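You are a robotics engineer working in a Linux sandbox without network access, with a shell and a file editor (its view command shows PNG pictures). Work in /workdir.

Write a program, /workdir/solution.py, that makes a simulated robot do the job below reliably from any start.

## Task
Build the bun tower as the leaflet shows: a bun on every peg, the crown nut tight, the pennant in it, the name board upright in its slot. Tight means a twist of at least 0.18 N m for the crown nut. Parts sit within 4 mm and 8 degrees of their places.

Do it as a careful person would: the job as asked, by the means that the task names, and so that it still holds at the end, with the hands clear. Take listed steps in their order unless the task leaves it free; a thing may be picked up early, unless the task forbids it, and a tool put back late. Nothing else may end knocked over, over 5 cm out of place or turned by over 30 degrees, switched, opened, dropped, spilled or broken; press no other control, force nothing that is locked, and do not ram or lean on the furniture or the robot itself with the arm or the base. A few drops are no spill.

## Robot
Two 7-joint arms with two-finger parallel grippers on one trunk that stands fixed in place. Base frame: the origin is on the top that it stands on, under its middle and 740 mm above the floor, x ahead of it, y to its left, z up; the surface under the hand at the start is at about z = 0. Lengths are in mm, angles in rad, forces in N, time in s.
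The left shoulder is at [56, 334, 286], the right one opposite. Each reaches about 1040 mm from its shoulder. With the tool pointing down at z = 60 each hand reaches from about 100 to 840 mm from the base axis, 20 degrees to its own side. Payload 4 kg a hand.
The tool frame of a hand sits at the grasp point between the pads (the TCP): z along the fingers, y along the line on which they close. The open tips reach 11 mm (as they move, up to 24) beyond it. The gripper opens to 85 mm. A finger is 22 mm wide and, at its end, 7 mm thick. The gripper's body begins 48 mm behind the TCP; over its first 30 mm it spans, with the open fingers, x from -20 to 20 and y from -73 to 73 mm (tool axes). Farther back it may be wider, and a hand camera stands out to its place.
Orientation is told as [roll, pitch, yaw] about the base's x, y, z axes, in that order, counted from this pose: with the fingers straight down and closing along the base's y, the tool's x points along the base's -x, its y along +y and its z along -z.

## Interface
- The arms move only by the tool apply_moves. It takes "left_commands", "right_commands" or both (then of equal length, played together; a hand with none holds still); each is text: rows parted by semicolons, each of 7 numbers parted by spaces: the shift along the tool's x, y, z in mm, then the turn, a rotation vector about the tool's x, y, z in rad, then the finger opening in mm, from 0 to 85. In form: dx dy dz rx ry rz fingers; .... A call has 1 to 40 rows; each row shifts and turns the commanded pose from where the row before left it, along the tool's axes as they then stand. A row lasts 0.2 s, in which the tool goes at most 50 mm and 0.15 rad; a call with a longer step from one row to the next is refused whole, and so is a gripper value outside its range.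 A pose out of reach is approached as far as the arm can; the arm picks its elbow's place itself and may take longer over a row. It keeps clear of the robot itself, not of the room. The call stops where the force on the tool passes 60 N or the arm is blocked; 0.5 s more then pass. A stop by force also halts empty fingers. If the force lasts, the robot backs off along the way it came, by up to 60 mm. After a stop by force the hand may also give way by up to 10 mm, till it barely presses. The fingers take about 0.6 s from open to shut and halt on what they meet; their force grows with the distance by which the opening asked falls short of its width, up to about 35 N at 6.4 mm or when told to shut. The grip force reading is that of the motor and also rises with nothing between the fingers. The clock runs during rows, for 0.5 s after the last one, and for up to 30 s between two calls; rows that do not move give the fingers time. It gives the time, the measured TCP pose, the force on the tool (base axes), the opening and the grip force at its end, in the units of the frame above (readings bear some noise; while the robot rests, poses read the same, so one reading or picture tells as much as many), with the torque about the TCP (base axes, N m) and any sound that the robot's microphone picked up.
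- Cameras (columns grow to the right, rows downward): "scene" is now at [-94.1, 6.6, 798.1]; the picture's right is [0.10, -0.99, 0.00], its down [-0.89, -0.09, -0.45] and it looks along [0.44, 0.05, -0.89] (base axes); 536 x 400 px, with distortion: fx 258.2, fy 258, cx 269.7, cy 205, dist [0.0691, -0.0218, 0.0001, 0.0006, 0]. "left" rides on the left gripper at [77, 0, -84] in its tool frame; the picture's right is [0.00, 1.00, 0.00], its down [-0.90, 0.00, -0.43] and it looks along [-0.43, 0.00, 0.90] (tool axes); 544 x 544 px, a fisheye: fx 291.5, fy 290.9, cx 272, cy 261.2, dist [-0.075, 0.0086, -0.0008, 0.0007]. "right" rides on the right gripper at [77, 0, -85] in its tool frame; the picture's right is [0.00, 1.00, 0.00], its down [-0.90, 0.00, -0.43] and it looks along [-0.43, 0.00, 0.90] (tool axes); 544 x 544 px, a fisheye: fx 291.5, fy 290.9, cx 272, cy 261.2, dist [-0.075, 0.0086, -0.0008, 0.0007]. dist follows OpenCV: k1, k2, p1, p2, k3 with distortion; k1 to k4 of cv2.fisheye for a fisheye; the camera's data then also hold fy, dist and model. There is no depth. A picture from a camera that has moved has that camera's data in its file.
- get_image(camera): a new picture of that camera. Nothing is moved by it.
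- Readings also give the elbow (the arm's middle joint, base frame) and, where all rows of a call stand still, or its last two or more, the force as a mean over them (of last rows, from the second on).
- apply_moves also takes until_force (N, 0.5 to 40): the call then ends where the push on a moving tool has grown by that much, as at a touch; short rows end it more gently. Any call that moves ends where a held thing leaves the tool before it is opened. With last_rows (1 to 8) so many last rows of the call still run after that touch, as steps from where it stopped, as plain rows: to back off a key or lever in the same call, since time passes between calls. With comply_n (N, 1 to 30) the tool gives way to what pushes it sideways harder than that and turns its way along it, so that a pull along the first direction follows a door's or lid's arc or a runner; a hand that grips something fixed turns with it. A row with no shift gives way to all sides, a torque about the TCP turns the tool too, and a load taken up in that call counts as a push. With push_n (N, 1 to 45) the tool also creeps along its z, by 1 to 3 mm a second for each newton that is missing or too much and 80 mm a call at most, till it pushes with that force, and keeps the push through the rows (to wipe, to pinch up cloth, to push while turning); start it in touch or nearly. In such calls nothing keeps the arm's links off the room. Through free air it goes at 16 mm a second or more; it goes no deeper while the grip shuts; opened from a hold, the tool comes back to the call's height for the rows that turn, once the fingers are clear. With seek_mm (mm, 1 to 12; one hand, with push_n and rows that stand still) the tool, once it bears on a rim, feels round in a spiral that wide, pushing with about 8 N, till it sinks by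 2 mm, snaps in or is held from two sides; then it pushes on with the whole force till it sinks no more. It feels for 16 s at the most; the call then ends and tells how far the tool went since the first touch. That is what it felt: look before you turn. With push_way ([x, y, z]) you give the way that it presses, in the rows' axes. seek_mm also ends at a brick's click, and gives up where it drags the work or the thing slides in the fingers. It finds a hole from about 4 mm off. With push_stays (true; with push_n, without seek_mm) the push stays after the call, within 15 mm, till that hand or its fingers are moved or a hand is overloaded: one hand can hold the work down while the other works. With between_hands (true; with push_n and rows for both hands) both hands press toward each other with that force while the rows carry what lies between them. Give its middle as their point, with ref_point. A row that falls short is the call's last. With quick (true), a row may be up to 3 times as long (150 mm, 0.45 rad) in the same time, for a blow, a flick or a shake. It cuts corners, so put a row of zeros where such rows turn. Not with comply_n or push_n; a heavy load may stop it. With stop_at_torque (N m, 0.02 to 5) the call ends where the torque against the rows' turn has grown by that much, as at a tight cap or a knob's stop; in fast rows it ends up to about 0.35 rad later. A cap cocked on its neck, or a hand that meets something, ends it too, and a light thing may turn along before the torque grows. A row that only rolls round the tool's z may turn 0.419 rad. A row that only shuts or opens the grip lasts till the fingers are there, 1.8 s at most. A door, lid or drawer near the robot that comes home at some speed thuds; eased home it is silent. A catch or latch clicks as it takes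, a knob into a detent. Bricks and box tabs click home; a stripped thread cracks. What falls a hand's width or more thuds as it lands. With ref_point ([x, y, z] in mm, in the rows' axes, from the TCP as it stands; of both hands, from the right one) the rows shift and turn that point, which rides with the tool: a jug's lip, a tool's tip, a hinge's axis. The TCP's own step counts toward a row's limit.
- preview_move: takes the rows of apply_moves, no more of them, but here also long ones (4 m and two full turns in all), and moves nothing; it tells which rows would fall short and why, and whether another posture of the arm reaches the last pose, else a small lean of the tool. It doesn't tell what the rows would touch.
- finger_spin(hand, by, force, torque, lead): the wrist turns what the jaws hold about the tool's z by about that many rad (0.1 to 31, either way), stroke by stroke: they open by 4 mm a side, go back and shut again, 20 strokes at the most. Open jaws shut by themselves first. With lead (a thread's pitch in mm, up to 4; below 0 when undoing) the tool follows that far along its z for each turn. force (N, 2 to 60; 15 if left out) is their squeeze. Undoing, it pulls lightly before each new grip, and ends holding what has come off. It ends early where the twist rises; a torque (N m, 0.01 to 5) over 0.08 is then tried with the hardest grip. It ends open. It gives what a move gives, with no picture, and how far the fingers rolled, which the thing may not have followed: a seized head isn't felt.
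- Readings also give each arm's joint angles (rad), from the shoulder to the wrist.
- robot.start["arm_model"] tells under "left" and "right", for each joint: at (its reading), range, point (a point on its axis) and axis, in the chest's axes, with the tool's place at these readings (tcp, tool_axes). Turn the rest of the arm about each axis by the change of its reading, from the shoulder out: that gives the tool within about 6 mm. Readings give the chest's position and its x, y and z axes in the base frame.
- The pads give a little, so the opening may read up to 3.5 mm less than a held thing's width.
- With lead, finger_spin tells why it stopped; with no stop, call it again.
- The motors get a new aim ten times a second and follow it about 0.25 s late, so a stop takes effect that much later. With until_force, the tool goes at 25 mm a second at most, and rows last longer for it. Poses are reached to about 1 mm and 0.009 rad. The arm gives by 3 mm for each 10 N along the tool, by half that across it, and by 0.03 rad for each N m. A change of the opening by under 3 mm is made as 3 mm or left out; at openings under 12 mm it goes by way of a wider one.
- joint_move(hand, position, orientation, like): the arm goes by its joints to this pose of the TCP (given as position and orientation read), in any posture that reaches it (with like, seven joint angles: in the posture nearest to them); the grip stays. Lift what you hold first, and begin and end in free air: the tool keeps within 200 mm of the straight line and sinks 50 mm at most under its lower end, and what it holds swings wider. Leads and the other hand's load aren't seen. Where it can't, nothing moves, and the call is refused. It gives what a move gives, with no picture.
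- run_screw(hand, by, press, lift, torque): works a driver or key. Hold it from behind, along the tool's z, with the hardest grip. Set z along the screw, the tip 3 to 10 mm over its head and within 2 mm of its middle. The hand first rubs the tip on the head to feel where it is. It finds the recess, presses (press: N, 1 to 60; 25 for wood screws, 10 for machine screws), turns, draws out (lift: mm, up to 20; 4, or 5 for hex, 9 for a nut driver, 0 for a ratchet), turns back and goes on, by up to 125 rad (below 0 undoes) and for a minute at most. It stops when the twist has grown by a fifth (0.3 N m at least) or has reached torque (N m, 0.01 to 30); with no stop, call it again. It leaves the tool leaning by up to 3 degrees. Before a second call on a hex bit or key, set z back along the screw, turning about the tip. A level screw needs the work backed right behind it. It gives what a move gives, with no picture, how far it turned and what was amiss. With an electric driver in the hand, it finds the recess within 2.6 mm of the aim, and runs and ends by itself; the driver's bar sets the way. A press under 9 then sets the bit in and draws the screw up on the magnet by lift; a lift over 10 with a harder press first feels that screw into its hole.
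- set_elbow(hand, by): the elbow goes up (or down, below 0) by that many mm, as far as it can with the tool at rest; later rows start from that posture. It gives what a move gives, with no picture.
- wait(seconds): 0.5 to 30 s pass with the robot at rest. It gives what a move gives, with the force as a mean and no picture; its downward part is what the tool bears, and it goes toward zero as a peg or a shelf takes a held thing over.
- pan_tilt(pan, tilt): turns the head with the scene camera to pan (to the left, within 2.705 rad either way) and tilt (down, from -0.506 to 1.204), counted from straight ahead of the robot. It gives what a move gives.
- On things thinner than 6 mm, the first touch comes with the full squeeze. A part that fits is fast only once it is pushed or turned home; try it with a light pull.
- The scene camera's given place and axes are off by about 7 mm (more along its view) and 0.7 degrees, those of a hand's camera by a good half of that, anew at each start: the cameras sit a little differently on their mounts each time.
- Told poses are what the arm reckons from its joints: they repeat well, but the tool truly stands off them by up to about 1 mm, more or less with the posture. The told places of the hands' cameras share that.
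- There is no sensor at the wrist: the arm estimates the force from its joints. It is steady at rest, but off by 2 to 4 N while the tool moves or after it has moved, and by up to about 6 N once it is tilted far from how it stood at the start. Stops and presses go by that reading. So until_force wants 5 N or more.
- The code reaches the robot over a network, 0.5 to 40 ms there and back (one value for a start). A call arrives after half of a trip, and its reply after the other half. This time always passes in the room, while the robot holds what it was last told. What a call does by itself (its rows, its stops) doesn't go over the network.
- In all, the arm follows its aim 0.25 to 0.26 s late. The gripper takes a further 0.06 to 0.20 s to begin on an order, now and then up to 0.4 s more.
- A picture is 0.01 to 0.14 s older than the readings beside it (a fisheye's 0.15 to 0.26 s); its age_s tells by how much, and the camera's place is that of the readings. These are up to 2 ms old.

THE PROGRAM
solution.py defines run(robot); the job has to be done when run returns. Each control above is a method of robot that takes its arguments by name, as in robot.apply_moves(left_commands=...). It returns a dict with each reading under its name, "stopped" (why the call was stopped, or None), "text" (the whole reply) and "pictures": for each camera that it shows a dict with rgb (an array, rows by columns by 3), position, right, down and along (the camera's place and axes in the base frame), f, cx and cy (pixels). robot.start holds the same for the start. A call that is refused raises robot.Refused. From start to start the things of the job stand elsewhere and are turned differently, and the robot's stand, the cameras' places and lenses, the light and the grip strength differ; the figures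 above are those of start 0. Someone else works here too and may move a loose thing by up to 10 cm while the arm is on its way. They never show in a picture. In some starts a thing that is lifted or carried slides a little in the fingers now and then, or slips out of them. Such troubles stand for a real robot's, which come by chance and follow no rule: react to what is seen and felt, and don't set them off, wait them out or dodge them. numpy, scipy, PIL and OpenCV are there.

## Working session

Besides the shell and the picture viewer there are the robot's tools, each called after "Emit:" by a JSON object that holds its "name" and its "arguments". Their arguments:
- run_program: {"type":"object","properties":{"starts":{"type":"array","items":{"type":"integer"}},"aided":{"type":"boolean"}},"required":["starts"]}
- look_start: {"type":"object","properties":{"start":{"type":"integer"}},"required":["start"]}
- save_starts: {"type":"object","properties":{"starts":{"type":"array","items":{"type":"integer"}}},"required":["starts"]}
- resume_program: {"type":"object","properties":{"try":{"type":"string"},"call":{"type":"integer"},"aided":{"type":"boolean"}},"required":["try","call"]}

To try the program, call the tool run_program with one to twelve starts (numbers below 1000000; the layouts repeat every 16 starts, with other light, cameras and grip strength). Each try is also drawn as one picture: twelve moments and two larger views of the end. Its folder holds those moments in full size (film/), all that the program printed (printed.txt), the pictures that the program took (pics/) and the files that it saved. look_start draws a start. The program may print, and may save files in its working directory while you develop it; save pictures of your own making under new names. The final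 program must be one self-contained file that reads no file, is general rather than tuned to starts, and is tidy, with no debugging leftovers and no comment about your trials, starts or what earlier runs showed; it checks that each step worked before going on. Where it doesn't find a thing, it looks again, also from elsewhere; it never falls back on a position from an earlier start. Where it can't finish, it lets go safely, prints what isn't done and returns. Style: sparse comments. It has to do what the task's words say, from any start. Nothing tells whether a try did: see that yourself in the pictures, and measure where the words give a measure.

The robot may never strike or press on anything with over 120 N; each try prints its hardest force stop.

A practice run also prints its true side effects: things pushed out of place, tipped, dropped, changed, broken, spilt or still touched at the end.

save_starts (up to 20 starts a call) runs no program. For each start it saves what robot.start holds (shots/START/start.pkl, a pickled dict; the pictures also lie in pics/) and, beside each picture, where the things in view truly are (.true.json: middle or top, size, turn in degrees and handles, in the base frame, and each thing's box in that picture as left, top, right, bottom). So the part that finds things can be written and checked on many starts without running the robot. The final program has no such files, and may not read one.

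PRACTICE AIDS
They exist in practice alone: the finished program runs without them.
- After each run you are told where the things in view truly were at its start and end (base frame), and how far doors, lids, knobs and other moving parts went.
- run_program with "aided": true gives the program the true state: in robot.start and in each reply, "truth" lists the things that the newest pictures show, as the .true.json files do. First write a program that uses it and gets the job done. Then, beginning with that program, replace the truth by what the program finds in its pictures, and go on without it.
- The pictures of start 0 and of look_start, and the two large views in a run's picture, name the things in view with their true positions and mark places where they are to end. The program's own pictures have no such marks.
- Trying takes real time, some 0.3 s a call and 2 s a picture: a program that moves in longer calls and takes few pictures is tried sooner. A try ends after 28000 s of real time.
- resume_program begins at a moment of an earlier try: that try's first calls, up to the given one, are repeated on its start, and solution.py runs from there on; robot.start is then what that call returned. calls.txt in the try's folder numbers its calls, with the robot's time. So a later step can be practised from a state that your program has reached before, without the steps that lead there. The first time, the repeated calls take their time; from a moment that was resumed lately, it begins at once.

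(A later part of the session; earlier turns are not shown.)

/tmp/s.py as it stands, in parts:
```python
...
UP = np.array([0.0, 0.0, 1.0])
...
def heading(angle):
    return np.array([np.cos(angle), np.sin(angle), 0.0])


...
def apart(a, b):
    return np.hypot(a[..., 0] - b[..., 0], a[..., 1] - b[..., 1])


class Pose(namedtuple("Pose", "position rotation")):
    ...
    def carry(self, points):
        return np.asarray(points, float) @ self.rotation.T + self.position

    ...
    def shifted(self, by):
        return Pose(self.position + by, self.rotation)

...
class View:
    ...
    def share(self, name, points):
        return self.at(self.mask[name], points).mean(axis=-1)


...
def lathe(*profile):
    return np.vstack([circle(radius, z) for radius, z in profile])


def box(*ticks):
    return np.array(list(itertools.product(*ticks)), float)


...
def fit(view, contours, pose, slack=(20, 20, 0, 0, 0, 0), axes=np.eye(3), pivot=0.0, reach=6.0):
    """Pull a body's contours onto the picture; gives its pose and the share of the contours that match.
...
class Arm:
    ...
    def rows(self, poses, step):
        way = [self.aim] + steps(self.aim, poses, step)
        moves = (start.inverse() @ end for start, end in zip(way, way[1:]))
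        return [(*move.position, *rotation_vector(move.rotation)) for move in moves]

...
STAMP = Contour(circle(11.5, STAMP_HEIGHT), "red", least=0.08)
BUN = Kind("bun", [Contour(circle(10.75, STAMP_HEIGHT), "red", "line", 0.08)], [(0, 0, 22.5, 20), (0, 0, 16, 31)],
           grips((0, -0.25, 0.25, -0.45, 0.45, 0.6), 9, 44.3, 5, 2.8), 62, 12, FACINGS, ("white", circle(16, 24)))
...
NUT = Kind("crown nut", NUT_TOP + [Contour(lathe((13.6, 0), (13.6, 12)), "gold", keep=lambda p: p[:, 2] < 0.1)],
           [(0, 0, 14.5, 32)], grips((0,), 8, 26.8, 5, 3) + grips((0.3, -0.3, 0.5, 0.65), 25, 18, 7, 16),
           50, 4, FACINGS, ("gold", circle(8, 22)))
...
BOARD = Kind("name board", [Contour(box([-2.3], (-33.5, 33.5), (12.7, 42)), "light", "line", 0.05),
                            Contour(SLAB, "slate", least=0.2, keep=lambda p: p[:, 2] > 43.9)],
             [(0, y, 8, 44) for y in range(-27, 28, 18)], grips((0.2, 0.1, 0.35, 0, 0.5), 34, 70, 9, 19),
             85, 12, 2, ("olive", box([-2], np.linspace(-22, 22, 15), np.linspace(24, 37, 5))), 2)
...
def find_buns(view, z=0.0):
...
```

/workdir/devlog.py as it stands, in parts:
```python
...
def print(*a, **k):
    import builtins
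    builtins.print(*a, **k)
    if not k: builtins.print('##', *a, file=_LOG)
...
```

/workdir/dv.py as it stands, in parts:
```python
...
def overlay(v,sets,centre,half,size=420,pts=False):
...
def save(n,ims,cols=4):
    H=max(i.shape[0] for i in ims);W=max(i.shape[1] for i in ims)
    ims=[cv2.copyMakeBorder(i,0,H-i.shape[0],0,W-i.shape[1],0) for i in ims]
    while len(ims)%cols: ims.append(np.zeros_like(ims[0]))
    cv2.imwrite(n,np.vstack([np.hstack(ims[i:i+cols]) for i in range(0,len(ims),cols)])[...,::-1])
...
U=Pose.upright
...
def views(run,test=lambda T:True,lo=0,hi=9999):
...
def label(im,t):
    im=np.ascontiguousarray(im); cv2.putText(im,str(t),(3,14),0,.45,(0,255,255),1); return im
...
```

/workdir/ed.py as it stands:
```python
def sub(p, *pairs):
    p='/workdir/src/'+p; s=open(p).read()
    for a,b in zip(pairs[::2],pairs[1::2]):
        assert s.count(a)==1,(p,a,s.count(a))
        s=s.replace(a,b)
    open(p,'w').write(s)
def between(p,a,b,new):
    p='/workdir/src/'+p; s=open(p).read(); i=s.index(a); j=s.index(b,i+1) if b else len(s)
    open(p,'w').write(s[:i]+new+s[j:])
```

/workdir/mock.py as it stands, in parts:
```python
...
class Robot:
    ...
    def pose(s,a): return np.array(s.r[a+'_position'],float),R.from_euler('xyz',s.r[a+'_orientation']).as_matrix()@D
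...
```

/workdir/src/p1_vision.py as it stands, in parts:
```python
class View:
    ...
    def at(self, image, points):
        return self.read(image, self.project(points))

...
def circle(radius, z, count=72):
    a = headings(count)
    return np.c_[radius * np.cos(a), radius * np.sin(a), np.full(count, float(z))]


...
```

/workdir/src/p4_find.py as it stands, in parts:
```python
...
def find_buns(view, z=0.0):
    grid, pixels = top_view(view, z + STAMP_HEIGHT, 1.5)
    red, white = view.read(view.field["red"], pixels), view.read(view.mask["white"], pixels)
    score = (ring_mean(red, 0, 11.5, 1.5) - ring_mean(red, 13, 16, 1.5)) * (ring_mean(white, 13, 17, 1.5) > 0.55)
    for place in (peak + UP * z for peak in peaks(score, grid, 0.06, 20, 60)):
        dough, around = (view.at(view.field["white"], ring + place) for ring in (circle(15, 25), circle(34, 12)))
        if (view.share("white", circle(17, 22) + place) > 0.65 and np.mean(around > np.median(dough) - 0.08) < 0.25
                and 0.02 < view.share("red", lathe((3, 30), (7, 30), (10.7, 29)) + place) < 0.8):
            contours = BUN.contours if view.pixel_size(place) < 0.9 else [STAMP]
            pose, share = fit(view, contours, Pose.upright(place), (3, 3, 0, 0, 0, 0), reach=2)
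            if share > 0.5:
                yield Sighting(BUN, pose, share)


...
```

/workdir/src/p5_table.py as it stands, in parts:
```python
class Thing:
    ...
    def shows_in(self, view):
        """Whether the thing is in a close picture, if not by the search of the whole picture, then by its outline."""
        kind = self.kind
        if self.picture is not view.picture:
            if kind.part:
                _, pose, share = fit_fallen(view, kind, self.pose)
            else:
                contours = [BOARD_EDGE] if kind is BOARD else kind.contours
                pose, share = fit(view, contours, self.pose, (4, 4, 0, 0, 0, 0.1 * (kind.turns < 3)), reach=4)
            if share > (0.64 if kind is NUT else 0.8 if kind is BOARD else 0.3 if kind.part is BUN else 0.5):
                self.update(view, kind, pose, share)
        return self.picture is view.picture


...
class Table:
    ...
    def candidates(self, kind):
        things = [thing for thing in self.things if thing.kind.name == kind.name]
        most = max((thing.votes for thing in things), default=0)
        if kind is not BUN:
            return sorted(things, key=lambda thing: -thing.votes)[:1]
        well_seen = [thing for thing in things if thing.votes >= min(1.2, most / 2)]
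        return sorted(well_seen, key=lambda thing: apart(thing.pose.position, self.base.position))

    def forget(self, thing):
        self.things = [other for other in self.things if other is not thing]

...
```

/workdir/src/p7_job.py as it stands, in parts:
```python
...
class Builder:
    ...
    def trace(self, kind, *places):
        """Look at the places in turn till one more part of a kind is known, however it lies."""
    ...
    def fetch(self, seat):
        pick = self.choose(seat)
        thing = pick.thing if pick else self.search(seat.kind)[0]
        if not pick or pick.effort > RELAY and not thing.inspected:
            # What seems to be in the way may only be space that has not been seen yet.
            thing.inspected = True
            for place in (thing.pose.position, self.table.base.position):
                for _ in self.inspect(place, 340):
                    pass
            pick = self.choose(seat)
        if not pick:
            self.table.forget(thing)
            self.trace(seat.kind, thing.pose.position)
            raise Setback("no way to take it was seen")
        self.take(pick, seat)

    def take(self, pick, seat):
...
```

View /workdir/v/a.png

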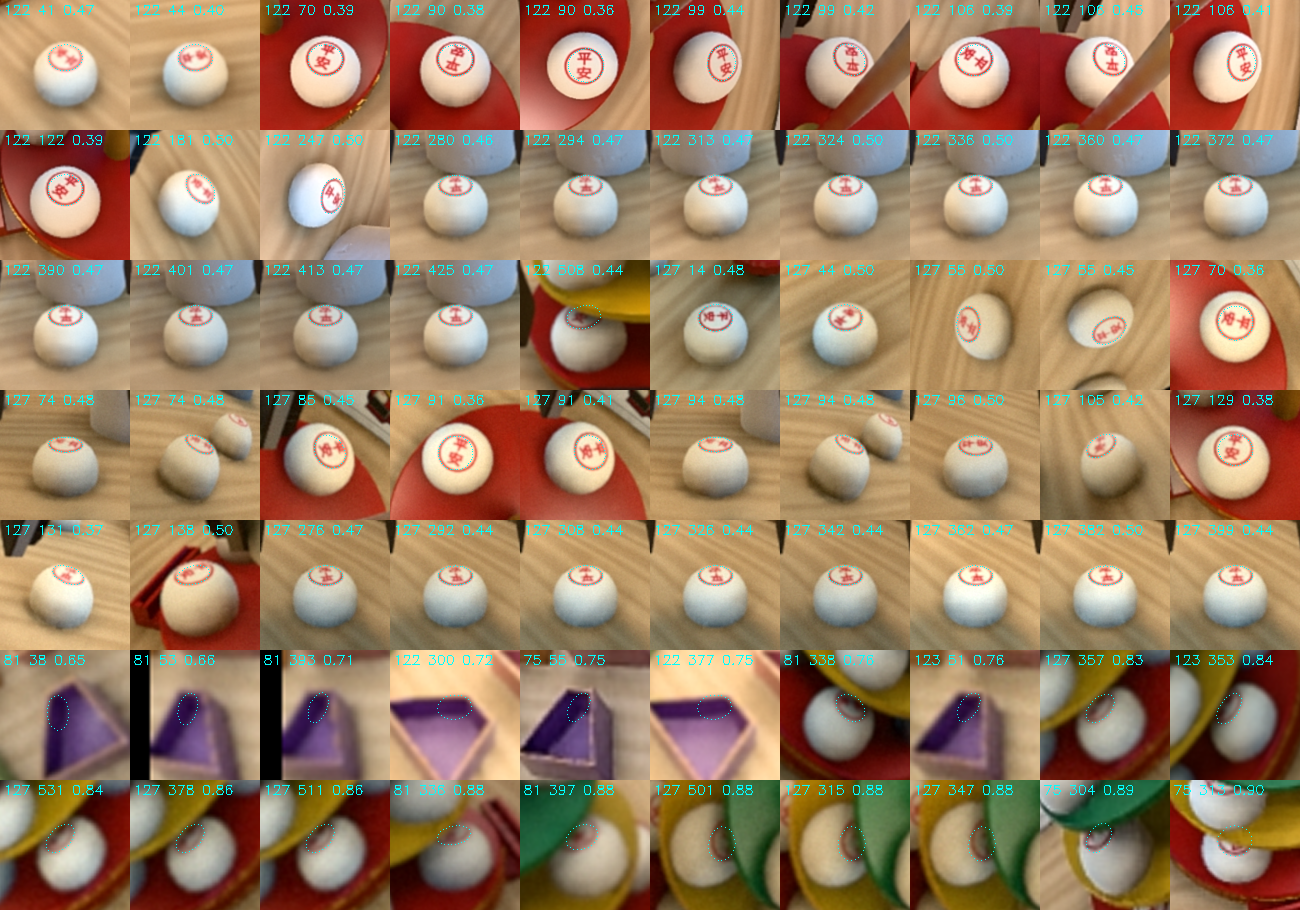

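```bash
cd /workdir; sed -n 1,62p src/p1_vision.py; cat > t66.py <<'E'
from dv import *
import sys
R=[]
for run in sys.argv[1:]:
    for v in views(run,lambda T:T.position[2]>60):
        for s in find_buns(v):
            ring=circle(15,25)+s.pose.position
            R.append((float(np.median(v.at(v.field['red'],ring))),float(np.median(v.at(v.light,ring))),label(overlay(v,[(STAMP.points,s.pose)],s.pose.position+20*UP,45,130),'')))
    R.sort(key=lambda r:-r[0])
print(np.percentile([r[0] for r in R],[50,90,99]).round(3).tolist())
save('v/a.png',[label(r[2],'%.3f %.2f'%r[:2]) for r in R[:30]],10)
E
timeout 570 python3 t66.py 039_start122 039_start127 039_start123 038_start81 037_start75 037_start78 038_start82
```

```text
class View:
    """One picture with its camera; colours are scaled so that the table's wood reads (1, 1, 1).

    tint: the wood's red over its blue in this camera; if not given, it is read off the table before the robot."""

    def __init__(self, picture, mount=np.zeros(6), tint=None):
        axes = np.array([picture[k] for k in ("right", "down", "along")], float).T
        self.told = np.array(picture["position"], float), Rotation.from_matrix(axes).as_matrix()
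        position, axes = self.told
        self.position, self.axes = position + axes @ mount[:3], axes @ turned(mount[3:] / 1000)
        self.picture = picture
        self.focal = np.array([picture["f"], picture.get("fy", picture["f"])])
        self.centre = np.array([picture["cx"], picture["cy"]])
        self.fisheye = picture.get("model") == "fisheye"
        dist = list(picture.get("dist", [0, 0, 0, 0]))
        self.poly = (dist[:4] if self.fisheye else dist[:2])[::-1] + [1.0]
        rgb = cv2.GaussianBlur(np.asarray(picture["rgb"], np.float32), (0, 0), 0.6)
        r, g, b = cv2.split(rgb + 4)
        red, _, blue = self.at(rgb, box(range(150, 500, 10), range(-300, 400, 10), [0])).T + 4
        self.tint = tint or np.median((red / blue)[red > 70])
        woody = (r > 70) & (r > 1.05 * g) & (r < 1.5 * g) & (r > min(0.93 * self.tint, 1.55) * b) & (r < 2.3 * b)
        wood = np.median(rgb[woody], axis=0) if woody.sum() > 500 else (185, 152, 110)
        self.colour = rgb / np.float32(wood)
        r, g, b = cv2.split(self.colour)
        self.light = (r + g + b) / 3
        pairs = {"red": (r, g), "gold": (g, b), "green": (g, r), "white": (b, r), "pink": (np.minimum(r, b), g)}
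        self.field = {name: 2 * (more - less) / (more + less + 0.2) for name, (more, less) in pairs.items()}
        self.field["light"] = np.log(self.light + 0.15)
        self.field["dark"] = -self.field["light"]
        self.field["blue"] = np.log(b + 0.5)
        u, v = np.log((r + 0.03) / (g + 0.03)), np.log((g + 0.03) / (b + 0.03))
        lit = self.light > 0.2
        tests = {"wood": (abs(u) < 0.12) & (u + v > -0.17) & (u + v < 0.35) & (self.light > 0.5),
                 "red": (u - 0.6 * v > 0.2) & (v > -0.5) & lit,
                 "gold": (v > 0.22) & (abs(u) < 0.4) & lit,
                 "brass": (v > 0.5) & (abs(u) < 0.5) & lit,
                 "green": (u < -0.27) & (v > -0.2) & lit,
                 "white": (v < -0.06) & (u + v < -0.15) & (u > -0.3) & (self.light > 0.55),
                 "pink": (u > 0.4) & (v < -0.5) & lit,
                 "dark": self.light < 0.36}
        self.mask = {name: np.float32(test) for name, test in tests.items()}
        self.mask["bright"], self.mask["blue"] = self.light, self.field["blue"]
        unlettered = cv2.morphologyEx(self.light, cv2.MORPH_OPEN, np.ones((7, 7), np.uint8))
        grey = np.minimum(3.5 * self.field["white"], 1.1) * (self.light < 0.8)
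        self.mask["slate"] = self.field["slate"] = np.maximum(-np.log(np.minimum(unlettered, 0.7) + 0.1), grey)
        self.mask["olive"] = np.float32((v > 0.25) & (u < 0.17) & (u > -0.3) & (unlettered < 0.33))
        glare = 4 * (self.light - ndimage.median_filter(self.light[::4, ::4], 25).repeat(4, 0).repeat(4, 1) - 0.15)
        self.field["shine"] = np.maximum(self.field["gold"], np.minimum(glare, 0.8))

    def project(self, points):
        q = (np.asarray(points, float) - self.position) @ self.axes
        side = np.hypot(q[..., 0], q[..., 1]) + 1e-9
        off = np.minimum(np.arctan2(side, q[..., 2]), 1.5 if self.fisheye else 1.1)
        t = off if self.fisheye else np.tan(off)
        return q[..., :2] * (t * np.polyval(self.poly, t * t) / side)[..., None] * self.focal + self.centre

    def pixel_size(self, point):
        return np.linalg.norm(point - self.position) / self.focal[0]

    def read(self, image, pixels):
        pixels = np.asarray(pixels, np.float32)
        flat = pixels.reshape(-1, pixels.shape[-2] if pixels.ndim > 1 else 1, 2)
[-0.124, -0.108, -0.079]
```

View /workdir/v/a.png

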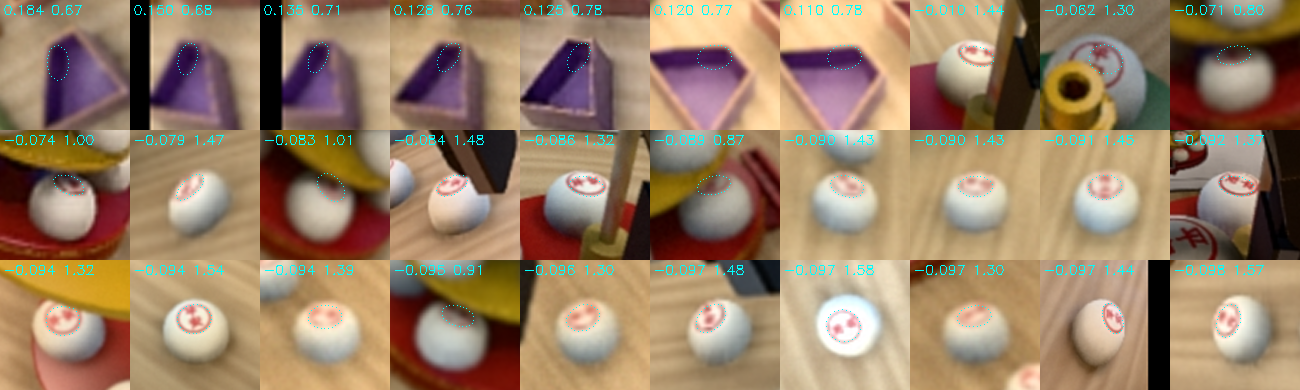

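```bash
cd /workdir; cp -r src src_bak5; cat > e70.py <<'E'
from ed import sub
sub('p4_find.py','''        if (view.share("white", circle(17, 22) + place) > 0.65 and np.mean(around > np.median(dough) - 0.08) < 0.25
                and 0.02 < view.share("red", lathe((3, 30), (7, 30), (10.7, 29)) + place) < 0.8):
''','''        if (view.share("white", circle(17, 22) + place) > 0.65 and np.mean(around > np.median(dough) - 0.08) < 0.25
                and np.median(view.at(view.field["red"], circle(15, 25) + place)) < 0.04
                and 0.02 < view.share("red", lathe((3, 30), (7, 30), (10.7, 29)) + place) < 0.8):
''')
sub('p5_table.py','''0.8 if kind is BOARD else 0.3 if kind.part is BUN else 0.5):''','''0.8 if kind is BOARD else 0.3 if kind.name == BUN.name else 0.5):''')
sub('p7_job.py','''            self.table.forget(thing)
            if seat.kind is not BUN and not any(t.votes > 0.7 for t in self.table.candidates(seat.kind)):
                self.planner.failures.append((arm, planned))
                self.trace(seat.kind, thing.pose.position)
''','''            if seat.kind is BUN and thing in self.table.things:
                self.planner.failures.append((arm, planned))
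            self.table.forget(thing)
            if seat.kind is not BUN and not any(t.votes > 0.7 for t in self.table.candidates(seat.kind)):
                self.planner.failures.append((arm, planned))
                self.trace(seat.kind, thing.pose.position)
''')
E
python3 e70.py; cat > t67.py <<'E'
from dv import *
import sys
rng=np.random.default_rng(0); rows=[]
for run in sys.argv[1:]:
    for v in views(run,lambda T:60<T.position[2]<105):
        p=(v.T.position+v.T.rotation[:,2]*(v.T.position[2]-9)/-v.T.rotation[2,2])*(1,1,0)
        true,s0=max((fit(v,BUN.contours,U(p+d),(4,4,0,0,0,0),reach=4) for d in box((-3,3),(-3,3),[0])),key=lambda r:r[1])
        if s0<0.42 or v.share('white',true.carry(BUN.patch[1]))<0.7: continue
        for d in (2,4,6,8,11,15,20,26):
            for a in rng.uniform(0,6.28,3):
                pose,sh=fit(v,BUN.contours,true.shifted(d*heading(a)),(4,4,0,0,0,0),reach=4)
                rows.append((d,apart(pose.position,true.position),sh,v.share('white',pose.carry(BUN.patch[1]))))
R=np.array(rows); np.save('/tmp/R.npy',R)
for th in (0.3,0.35,0.4,0.5):
    print(th,'right accepted %.2f'%np.mean(R[R[:,1]<1.5,2]>th),'wrong accepted %.3f'%np.mean(R[R[:,1]>2.5,2]>th),np.percentile(R[(R[:,1]>2.5)&(R[:,2]>th),1],[50,100]) if ((R[:,1]>2.5)&(R[:,2]>th)).any() else '')
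E
timeout 570 python3 t67.py 039_start122 039_start127 039_start123 038_start81 037_start75
```

```text
0.3 right accepted 1.00 wrong accepted 0.002 [7.8 7.8]
0.35 right accepted 1.00 wrong accepted 0.000 
0.4 right accepted 1.00 wrong accepted 0.000 
0.5 right accepted 0.70 wrong accepted 0.000 
```

```bash
cd /workdir; cat > e71.py <<'E'
from ed import sub
sub('p5_table.py','''            if share > (0.64 if kind is NUT else 0.8 if kind is BOARD else 0.3 if kind.name == BUN.name else 0.5):''','''            enough = 0.64 if kind is NUT else 0.8 if kind is BOARD else 0.36 if kind is BUN else 0.5
            if share > (0.3 if kind.part is BUN else enough):''')
E
python3 e71.py; cat mk.sh final.sh; cat mockx.py; ./mk.sh mockx.py; timeout 500 python3 mock.py 039_start122 122 2>&1 | tail -5; tail -3 /tmp/mock/log.txt
```

```text
#!/bin/sh
# ./mk.sh [extra dev files]
cd /workdir; cat src/p*.py > /tmp/s.py; echo "def note(*a): return a" >> /tmp/s.py; python3 lint.py /tmp/s.py; cat src/p*.py devlog.py "$@" guard.py > solution.py; python3 lint.py solution.py | grep undefined
#!/bin/sh
cd /workdir; cat src/p*.py | grep -v '^ *note(' > final.py; python3 lint.py final.py; grep -c "note" final.py


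_f = Load.follow
Load.follow = lambda self, view: _f(self, view) or True
_c = Builder.confirm
def _conf(self, arm, seat):
    try: _c(self, arm, seat)
    except Setback: self.table.built.append(seat)
    return True
Builder.confirm = _conf
unused globals []
long lines [] lines 1721
bun: it is not where it was
The bun tower is built.
clear
  703 r [ 148.4 -842.4  350. ] err [ 0. -0.  0.] [0 0 0] F [0. 0. 0.] g 85.0 q 0.0 0.0 0.0  
mem 322 cpu 94
```

```bash
cd /workdir; ./final.sh; cp final.py solution.py; python3 -c "import solution; print('ok')"; md5sum solution.py; grep -n "open(\|imread\|imwrite\|pickle\|truth" solution.py
```

```text
unused globals []
long lines [] lines 1706
0
ok
4b714005a5995da58021704f9bccac33  solution.py
1359:            self.go(arm, next((pose for pose in poses if self.is_open(pose)), poses[-1]))
1365:    def is_open(self, pose):
1404:                view = self.is_open(pose) and self.visit(arm, pose)
1447:            if self.is_open(pose):
```

Emit:
{"name": "run_program", "arguments": {"starts": [112,113,114,115,138,143]}}

```text
start 112: the program ran to its end; ended at 1313 s after 442 calls; force stops 0; side effects: none; picture: runs/040_start112/film.png
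truly, at the start (base frame, mm): bun tower base middle [384.0, -12.0, 92.0], turned -85.0 degrees; wide tower tier middle [315.0, -245.0, 26.0], turned -62.0 degrees; small tower tier middle [580.0, -403.0, 26.0], turned 44.0 degrees; model bun middle [341.0, 328.0, 16.0], turned -162.0 degrees; model bun middle [218.0, 109.0, 16.0], turned -27.0 degrees; model bun middle [265.0, 371.0, 16.0], turned -176.0 degrees; model bun middle [337.0, 140.0, 16.0], turned 77.0 degrees; model bun middle [195.0, 417.0, 16.0], turned 80.0 degrees; model bun middle [455.0, 193.0, 16.0], turned -79.0 degrees; model bun middle [339.0, 252.0, 16.0], turned -21.0 degrees; model bun middle [219.0, 287.0, 16.0], turned -28.0 degrees; model bun middle [216.0, -65.0, 16.0], turned 177.0 degrees; model bun middle [433.0, 272.0, 16.0], turned -22.0 degrees; model bun middle [570.0, 419.0, 16.0], turned 172.0 degrees; model bun middle [536.0, 237.0, 16.0], turned -3.0 degrees; pennant middle [494.0, -254.0, 43.0], turned 4.0 degrees
truly, at the end (base frame, mm): bun tower base middle [384.0, -8.0, 92.0], turned -84.0 degrees; wide tower tier middle [395.0, -7.0, 96.0], turned 97.0 degrees; small tower tier middle [395.0, -7.0, 148.0], turned 36.0 degrees; model bun middle [379.0, -43.0, 144.0], turned -26.0 degrees; model bun middle [347.0, -49.0, 40.0], turned -65.0 degrees; model bun middle [435.0, -39.0, 92.0], turned 146.0 degrees; model bun middle [457.0, 1.0, 40.0], turned 77.0 degrees; model bun middle [371.0, 25.0, 144.0], turned 26.0 degrees; model bun middle [338.0, 25.0, 40.0], turned -119.0 degrees; model bun middle [421.0, -65.0, 40.0], turned 13.0 degrees; model bun middle [363.0, -47.0, 92.0], turned -19.0 degrees; model bun middle [407.0, 56.0, 40.0], turned 138.0 degrees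; model bun middle [355.0, 24.0, 92.0], turned -70.0 degrees; model bun middle [435.0, -3.0, 144.0], turned -174.0 degrees; model bun middle [427.0, 34.0, 92.0], turned -10.0 degrees; pennant middle [396.0, -29.0, 223.0], turned -85.0 degrees
bun: it did not go in
bun: the left arm stopped on its way
bun: it fell from the fingers
bun: it did not come up
bun: it fell from the fingers
bun: the left arm stopped on its way
The bun tower is built.

start 113: the program ran to its end; ended at 1170 s after 380 calls; force stops 0; side effects: none; picture: runs/040_start113/film.png
truly, at the start (base frame, mm): bun tower base middle [303.0, -227.0, 92.0], turned -101.0 degrees; wide tower tier middle [265.0, -438.0, 26.0], turned -96.0 degrees; small tower tier middle [477.0, -587.0, 26.0], turned 9.0 degrees; model bun middle [197.0, -40.0, 16.0], turned 100.0 degrees; model bun middle [393.0, 101.0, 16.0], turned 59.0 degrees; model bun middle [128.0, -146.0, 16.0], turned 100.0 degrees; model bun middle [73.0, 160.0, 16.0], turned 138.0 degrees; model bun middle [311.0, 37.0, 16.0], turned 112.0 degrees; model bun middle [464.0, 5.0, 16.0], turned 113.0 degrees; model bun middle [575.0, 49.0, 16.0], turned -71.0 degrees; model bun middle [144.0, 71.0, 16.0], turned -20.0 degrees; model bun middle [454.0, -77.0, 16.0], turned -25.0 degrees; model bun middle [431.0, 202.0, 16.0], turned 60.0 degrees; model bun middle [229.0, 116.0, 16.0], turned -44.0 degrees; model bun middle [299.0, 278.0, 16.0], turned -90.0 degrees; pennant middle [445.0, -479.0, 43.0], turned 3.0 degrees
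truly, at the end (base frame, mm): bun tower base middle [301.0, -225.0, 92.0], turned -101.0 degrees; wide tower tier middle [312.0, -226.0, 96.0], turned -10.0 degrees; small tower tier middle [312.0, -227.0, 148.0], turned 18.0 degrees; model bun middle [268.0, -180.0, 40.0], turned 89.0 degrees; model bun middle [354.0, -196.0, 92.0], turned 40.0 degrees; model bun middle [374.0, -239.0, 40.0], turned 104.0 degrees; model bun middle [300.0, -189.0, 144.0], turned -56.0 degrees; model bun middle [254.0, -253.0, 40.0], turned 40.0 degrees; model bun middle [320.0, -290.0, 40.0], turned 102.0 degrees; model bun middle [342.0, -268.0, 92.0], turned -6.0 degrees; model bun middle [283.0, -184.0, 92.0], turned -18.0 degrees; model bun middle [343.0, -171.0, 40.0], turned -36.0 degrees; model bun middle [352.0, -235.0, 144.0], turned 94.0 degrees; model bun middle [270.0, -256.0, 92.0], turned -98.0 degrees; model bun middle [286.0, -257.0, 144.0], turned -129.0 degrees; pennant middle [306.0, -248.0, 224.0], turned -103.0 degrees
The bun tower is built.

start 114: the program ran to its end; ended at 987 s after 344 calls; force stops 0; side effects: none; picture: runs/040_start114/film.png
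truly, at the start (base frame, mm): bun tower base middle [317.0, -116.0, 92.0], turned -88.0 degrees; wide tower tier middle [334.0, -316.0, 26.0], turned -81.0 degrees; small tower tier middle [327.0, -490.0, 26.0], turned -98.0 degrees; model bun middle [301.0, 243.0, 16.0], turned 177.0 degrees; model bun middle [262.0, 104.0, 16.0], turned 84.0 degrees; model bun middle [400.0, 333.0, 16.0], turned -91.0 degrees; model bun middle [211.0, 294.0, 16.0], turned -25.0 degrees; model bun middle [463.0, 35.0, 16.0], turned -2.0 degrees; model bun middle [582.0, 252.0, 16.0], turned 159.0 degrees; model bun middle [120.0, 169.0, 16.0], turned -100.0 degrees; model bun middle [390.0, 238.0, 16.0], turned -85.0 degrees; model bun middle [452.0, 114.0, 16.0], turned 25.0 degrees; model bun middle [186.0, 33.0, 16.0], turned -51.0 degrees; model bun middle [365.0, 119.0, 16.0], turned 42.0 degrees; model bun middle [323.0, 344.0, 16.0], turned -87.0 degrees; pennant middle [500.0, -345.0, 43.0], turned 10.0 degrees
truly, at the end (base frame, mm): bun tower base middle [318.0, -116.0, 92.0], turned -88.0 degrees; wide tower tier middle [328.0, -116.0, 96.0], turned 3.0 degrees; small tower tier middle [328.0, -116.0, 148.0], turned -88.0 degrees; model bun middle [294.0, -154.0, 92.0], turned -165.0 degrees; model bun middle [275.0, -80.0, 40.0], turned -66.0 degrees; model bun middle [308.0, -82.0, 144.0], turned -178.0 degrees; model bun middle [367.0, -150.0, 92.0], turned -38.0 degrees; model bun middle [393.0, -113.0, 40.0], turned 15.0 degrees; model bun middle [369.0, -115.0, 144.0], turned 117.0 degrees; model bun middle [363.0, -78.0, 92.0], turned 115.0 degrees; model bun middle [291.0, -81.0, 92.0], turned -110.0 degrees; model bun middle [351.0, -176.0, 40.0],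 turned 11.0 degrees; model bun middle [346.0, -55.0, 40.0], turned -3.0 degrees; model bun middle [278.0, -155.0, 40.0], turned -32.0 degrees; model bun middle [310.0, -152.0, 144.0], turned -160.0 degrees; pennant middle [329.0, -138.0, 223.0], turned -90.0 degrees
The bun tower is built.

start 115: the program ran to its end; ended at 1019 s after 344 calls; force stops 0; side effects: none; picture: runs/040_start115/film.png
truly, at the start (base frame, mm): bun tower base middle [195.0, -65.0, 92.0], turned -84.0 degrees; wide tower tier middle [271.0, -305.0, 26.0], turned -87.0 degrees; small tower tier middle [471.0, -399.0, 26.0], turned -85.0 degrees; model bun middle [61.0, 172.0, 16.0], turned -4.0 degrees; model bun middle [425.0, -105.0, 16.0], turned 31.0 degrees; model bun middle [231.0, 138.0, 16.0], turned 74.0 degrees; model bun middle [326.0, 343.0, 16.0], turned -172.0 degrees; model bun middle [400.0, 8.0, 16.0], turned -33.0 degrees; model bun middle [354.0, 118.0, 16.0], turned -15.0 degrees; model bun middle [458.0, 338.0, 16.0], turned -64.0 degrees; model bun middle [216.0, 339.0, 16.0], turned -26.0 degrees; model bun middle [489.0, 152.0, 16.0], turned 67.0 degrees; model bun middle [208.0, 227.0, 16.0], turned 179.0 degrees; model bun middle [465.0, 263.0, 16.0], turned 54.0 degrees; model bun middle [380.0, 261.0, 16.0], turned -58.0 degrees; pennant middle [437.0, -305.0, 43.0], turned -3.0 degrees
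truly, at the end (base frame, mm): bun tower base middle [194.0, -65.0, 92.0], turned -84.0 degrees; wide tower tier middle [205.0, -65.0, 96.0], turned -86.0 degrees; small tower tier middle [205.0, -65.0, 148.0], turned 37.0 degrees; model bun middle [231.0, -123.0, 40.0], turned 16.0 degrees; model bun middle [149.0, -32.0, 40.0], turned -99.0 degrees; model bun middle [269.0, -58.0, 40.0], turned 35.0 degrees; model bun middle [181.0, -34.0, 144.0], turned 179.0 degrees; model bun middle [219.0, -2.0, 40.0], turned -43.0 degrees; model bun middle [157.0, -108.0, 40.0], turned -84.0 degrees; model bun middle [189.0, -102.0, 144.0], turned -179.0 degrees; model bun middle [244.0, -99.0, 92.0], turned 42.0 degrees; model bun middle [167.0, -32.0, 92.0], turned 0.0 degrees; model bun middle [239.0, -26.0, 92.0], turned 168.0 degrees; model bun middle [245.0, -60.0, 144.0], turned 122.0 degrees; model bun middle [171.0, -104.0, 92.0], turned -136.0 degrees; pennant middle [208.0, -86.0, 224.0], turned -85.0 degrees
The bun tower is built.

start 138: the program ran to its end; ended at 995 s after 343 calls; force stops 0; side effects: none; picture: runs/040_start138/film.png
truly, at the start (base frame, mm): bun tower base middle [368.0, -92.0, 92.0], turned -84.0 degrees; wide tower tier middle [248.0, -292.0, 26.0], turned 96.0 degrees; small tower tier middle [489.0, -465.0, 26.0], turned -131.0 degrees; model bun middle [412.0, 212.0, 16.0], turned 34.0 degrees; model bun middle [315.0, 319.0, 16.0], turned 90.0 degrees; model bun middle [94.0, 200.0, 16.0], turned 26.0 degrees; model bun middle [147.0, -14.0, 16.0], turned -85.0 degrees; model bun middle [123.0, 87.0, 16.0], turned 17.0 degrees; model bun middle [384.0, 105.0, 16.0], turned 9.0 degrees; model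 bun middle [220.0, 37.0, 16.0], turned 144.0 degrees; model bun middle [213.0, 196.0, 16.0], turned -150.0 degrees; model bun middle [582.0, 264.0, 16.0], turned 114.0 degrees; model bun middle [151.0, 290.0, 16.0], turned -100.0 degrees; model bun middle [530.0, 182.0, 16.0], turned 19.0 degrees; model bun middle [452.0, 336.0, 16.0], turned -136.0 degrees; pennant middle [515.0, -318.0, 43.0], turned 39.0 degrees
truly, at the end (base frame, mm): bun tower base middle [368.0, -92.0, 92.0], turned -84.0 degrees; wide tower tier middle [379.0, -91.0, 96.0], turned 96.0 degrees; small tower tier middle [379.0, -90.0, 148.0], turned -83.0 degrees; model bun middle [331.0, -134.0, 40.0], turned -50.0 degrees; model bun middle [418.0, -85.0, 144.0], turned -27.0 degrees; model bun middle [346.0, -131.0, 92.0], turned 69.0 degrees; model bun middle [323.0, -59.0, 40.0], turned 147.0 degrees; model bun middle [412.0, -51.0, 92.0], turned -23.0 degrees; model bun middle [442.0, -84.0, 40.0], turned 46.0 degrees; model bun middle [392.0, -28.0, 40.0], turned -165.0 degrees; model bun middle [339.0, -58.0, 92.0], turned -126.0 degrees; model bun middle [419.0, -123.0, 92.0], turned 1.0 degrees; model bun middle [362.0, -127.0, 144.0], turned -17.0 degrees; model bun middle [405.0, -149.0, 40.0], turned 178.0 degrees; model bun middle [355.0, -58.0, 144.0], turned 170.0 degrees; pennant middle [380.0, -113.0, 224.0], turned -85.0 degrees
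bun: it did not come up
bun: it fell from the fingers
small tier: the fingers did not close on it
small tier: it is not where it was
The bun tower is built.

start 143: the program ran to its end; ended at 1120 s after 421 calls; force stops 0; side effects: none; picture: runs/040_start143/film.png
truly, at the start (base frame, mm): bun tower base middle [273.0, -572.0, 92.0], turned -90.0 degrees; wide tower tier middle [43.0, -778.0, 26.0], turned 4.0 degrees; small tower tier middle [291.0, -926.0, 26.0], turned -16.0 degrees; model bun middle [36.0, -579.0, 16.0], turned -157.0 degrees; model bun middle [5.0, -156.0, 16.0], turned -37.0 degrees; model bun middle [443.0, -318.0, 16.0], turned 77.0 degrees; model bun middle [456.0, -200.0, 16.0], turned 7.0 degrees; model bun middle [164.0, -404.0, 16.0], turned -24.0 degrees; model bun middle [307.0, -389.0, 16.0], turned 89.0 degrees; model bun middle [205.0, -264.0, 16.0], turned -50.0 degrees; model bun middle [170.0, -177.0, 16.0], turned -118.0 degrees; model bun middle [236.0, -83.0, 16.0], turned 86.0 degrees; model bun middle [341.0, -122.0, 16.0], turned -54.0 degrees; model bun middle [4.0, -498.0, 16.0], turned 139.0 degrees; model bun middle [315.0, -310.0, 16.0], turned -148.0 degrees; pennant middle [290.0, -807.0, 43.0], turned 16.0 degrees
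truly, at the end (base frame, mm): bun tower base middle [269.0, -564.0, 92.0], turned -95.0 degrees; wide tower tier middle [280.0, -565.0, 96.0], turned -4.0 degrees; small tower tier middle [280.0, -564.0, 148.0], turned 27.0 degrees; model bun middle [226.0, -597.0, 40.0], turned 143.0 degrees; model bun middle [320.0, -567.0, 144.0], turned -112.0 degrees; model bun middle [231.0, -523.0, 40.0], turned -3.0 degrees; model bun middle [320.0, -531.0, 92.0], turned -10.0 degrees; model bun middle [305.0, -506.0, 40.0], turned 76.0 degrees; model bun middle [343.0, -570.0, 40.0], turned -142.0 degrees; model bun middle [295.0, -627.0, 40.0], turned -146.0 degrees; model bun middle [247.0, -525.0, 92.0], turned -148.0 degrees; model bun middle [314.0, -604.0, 92.0], turned 7.0 degrees; model bun middle [242.0, -598.0, 92.0], turned 150.0 degrees; model bun middle [258.0, -597.0, 144.0], turned 30.0 degrees; model bun middle [262.0, -529.0, 144.0], turned 134.0 degrees; pennant middle [278.0, -587.0, 224.0], turned -94.0 degrees
bun: it is not where it was
bun: it has to be taken another way
bun: it did not go in
bun: it did not go in
bun: the right arm stopped on its way
bun: it fell from the fingers
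bun: the right arm stopped on its way
bun: it fell from the fingers
bun: the right arm stopped on its way
bun: it fell from the fingers
The bun tower is built.
```

```bash
cd /workdir; cat ends.py; python3 ends.py runs/040_*; cp -r runs/040_* keep/ 2>/dev/null; df -h /workdir | tail -1
```

```text
"""last hand picture of each run"""
import sys,glob,cv2,numpy as np
ims=[]
for d in sys.argv[1:]:
    f=max(glob.glob(d+'/pics/*t.png'),key=lambda f:int(f.split('/')[-1].split('_')[0]))
    im=np.ascontiguousarray(cv2.imread(f)[::-1,::-1][150:400,147:397]); im=np.uint8(255*(im/255.)**.7)
    cv2.putText(im,d.split('_')[-1],(3,14),0,.5,(0,255,255),1); ims.append(im)
while len(ims)%6 and len(ims)>6: ims.append(ims[0]*0)
cv2.imwrite('v/a.png',np.vstack([np.hstack(ims[i:i+6]) for i in range(0,len(ims),6)]))
/dev/vda        252G   14G   68G  18% /
```

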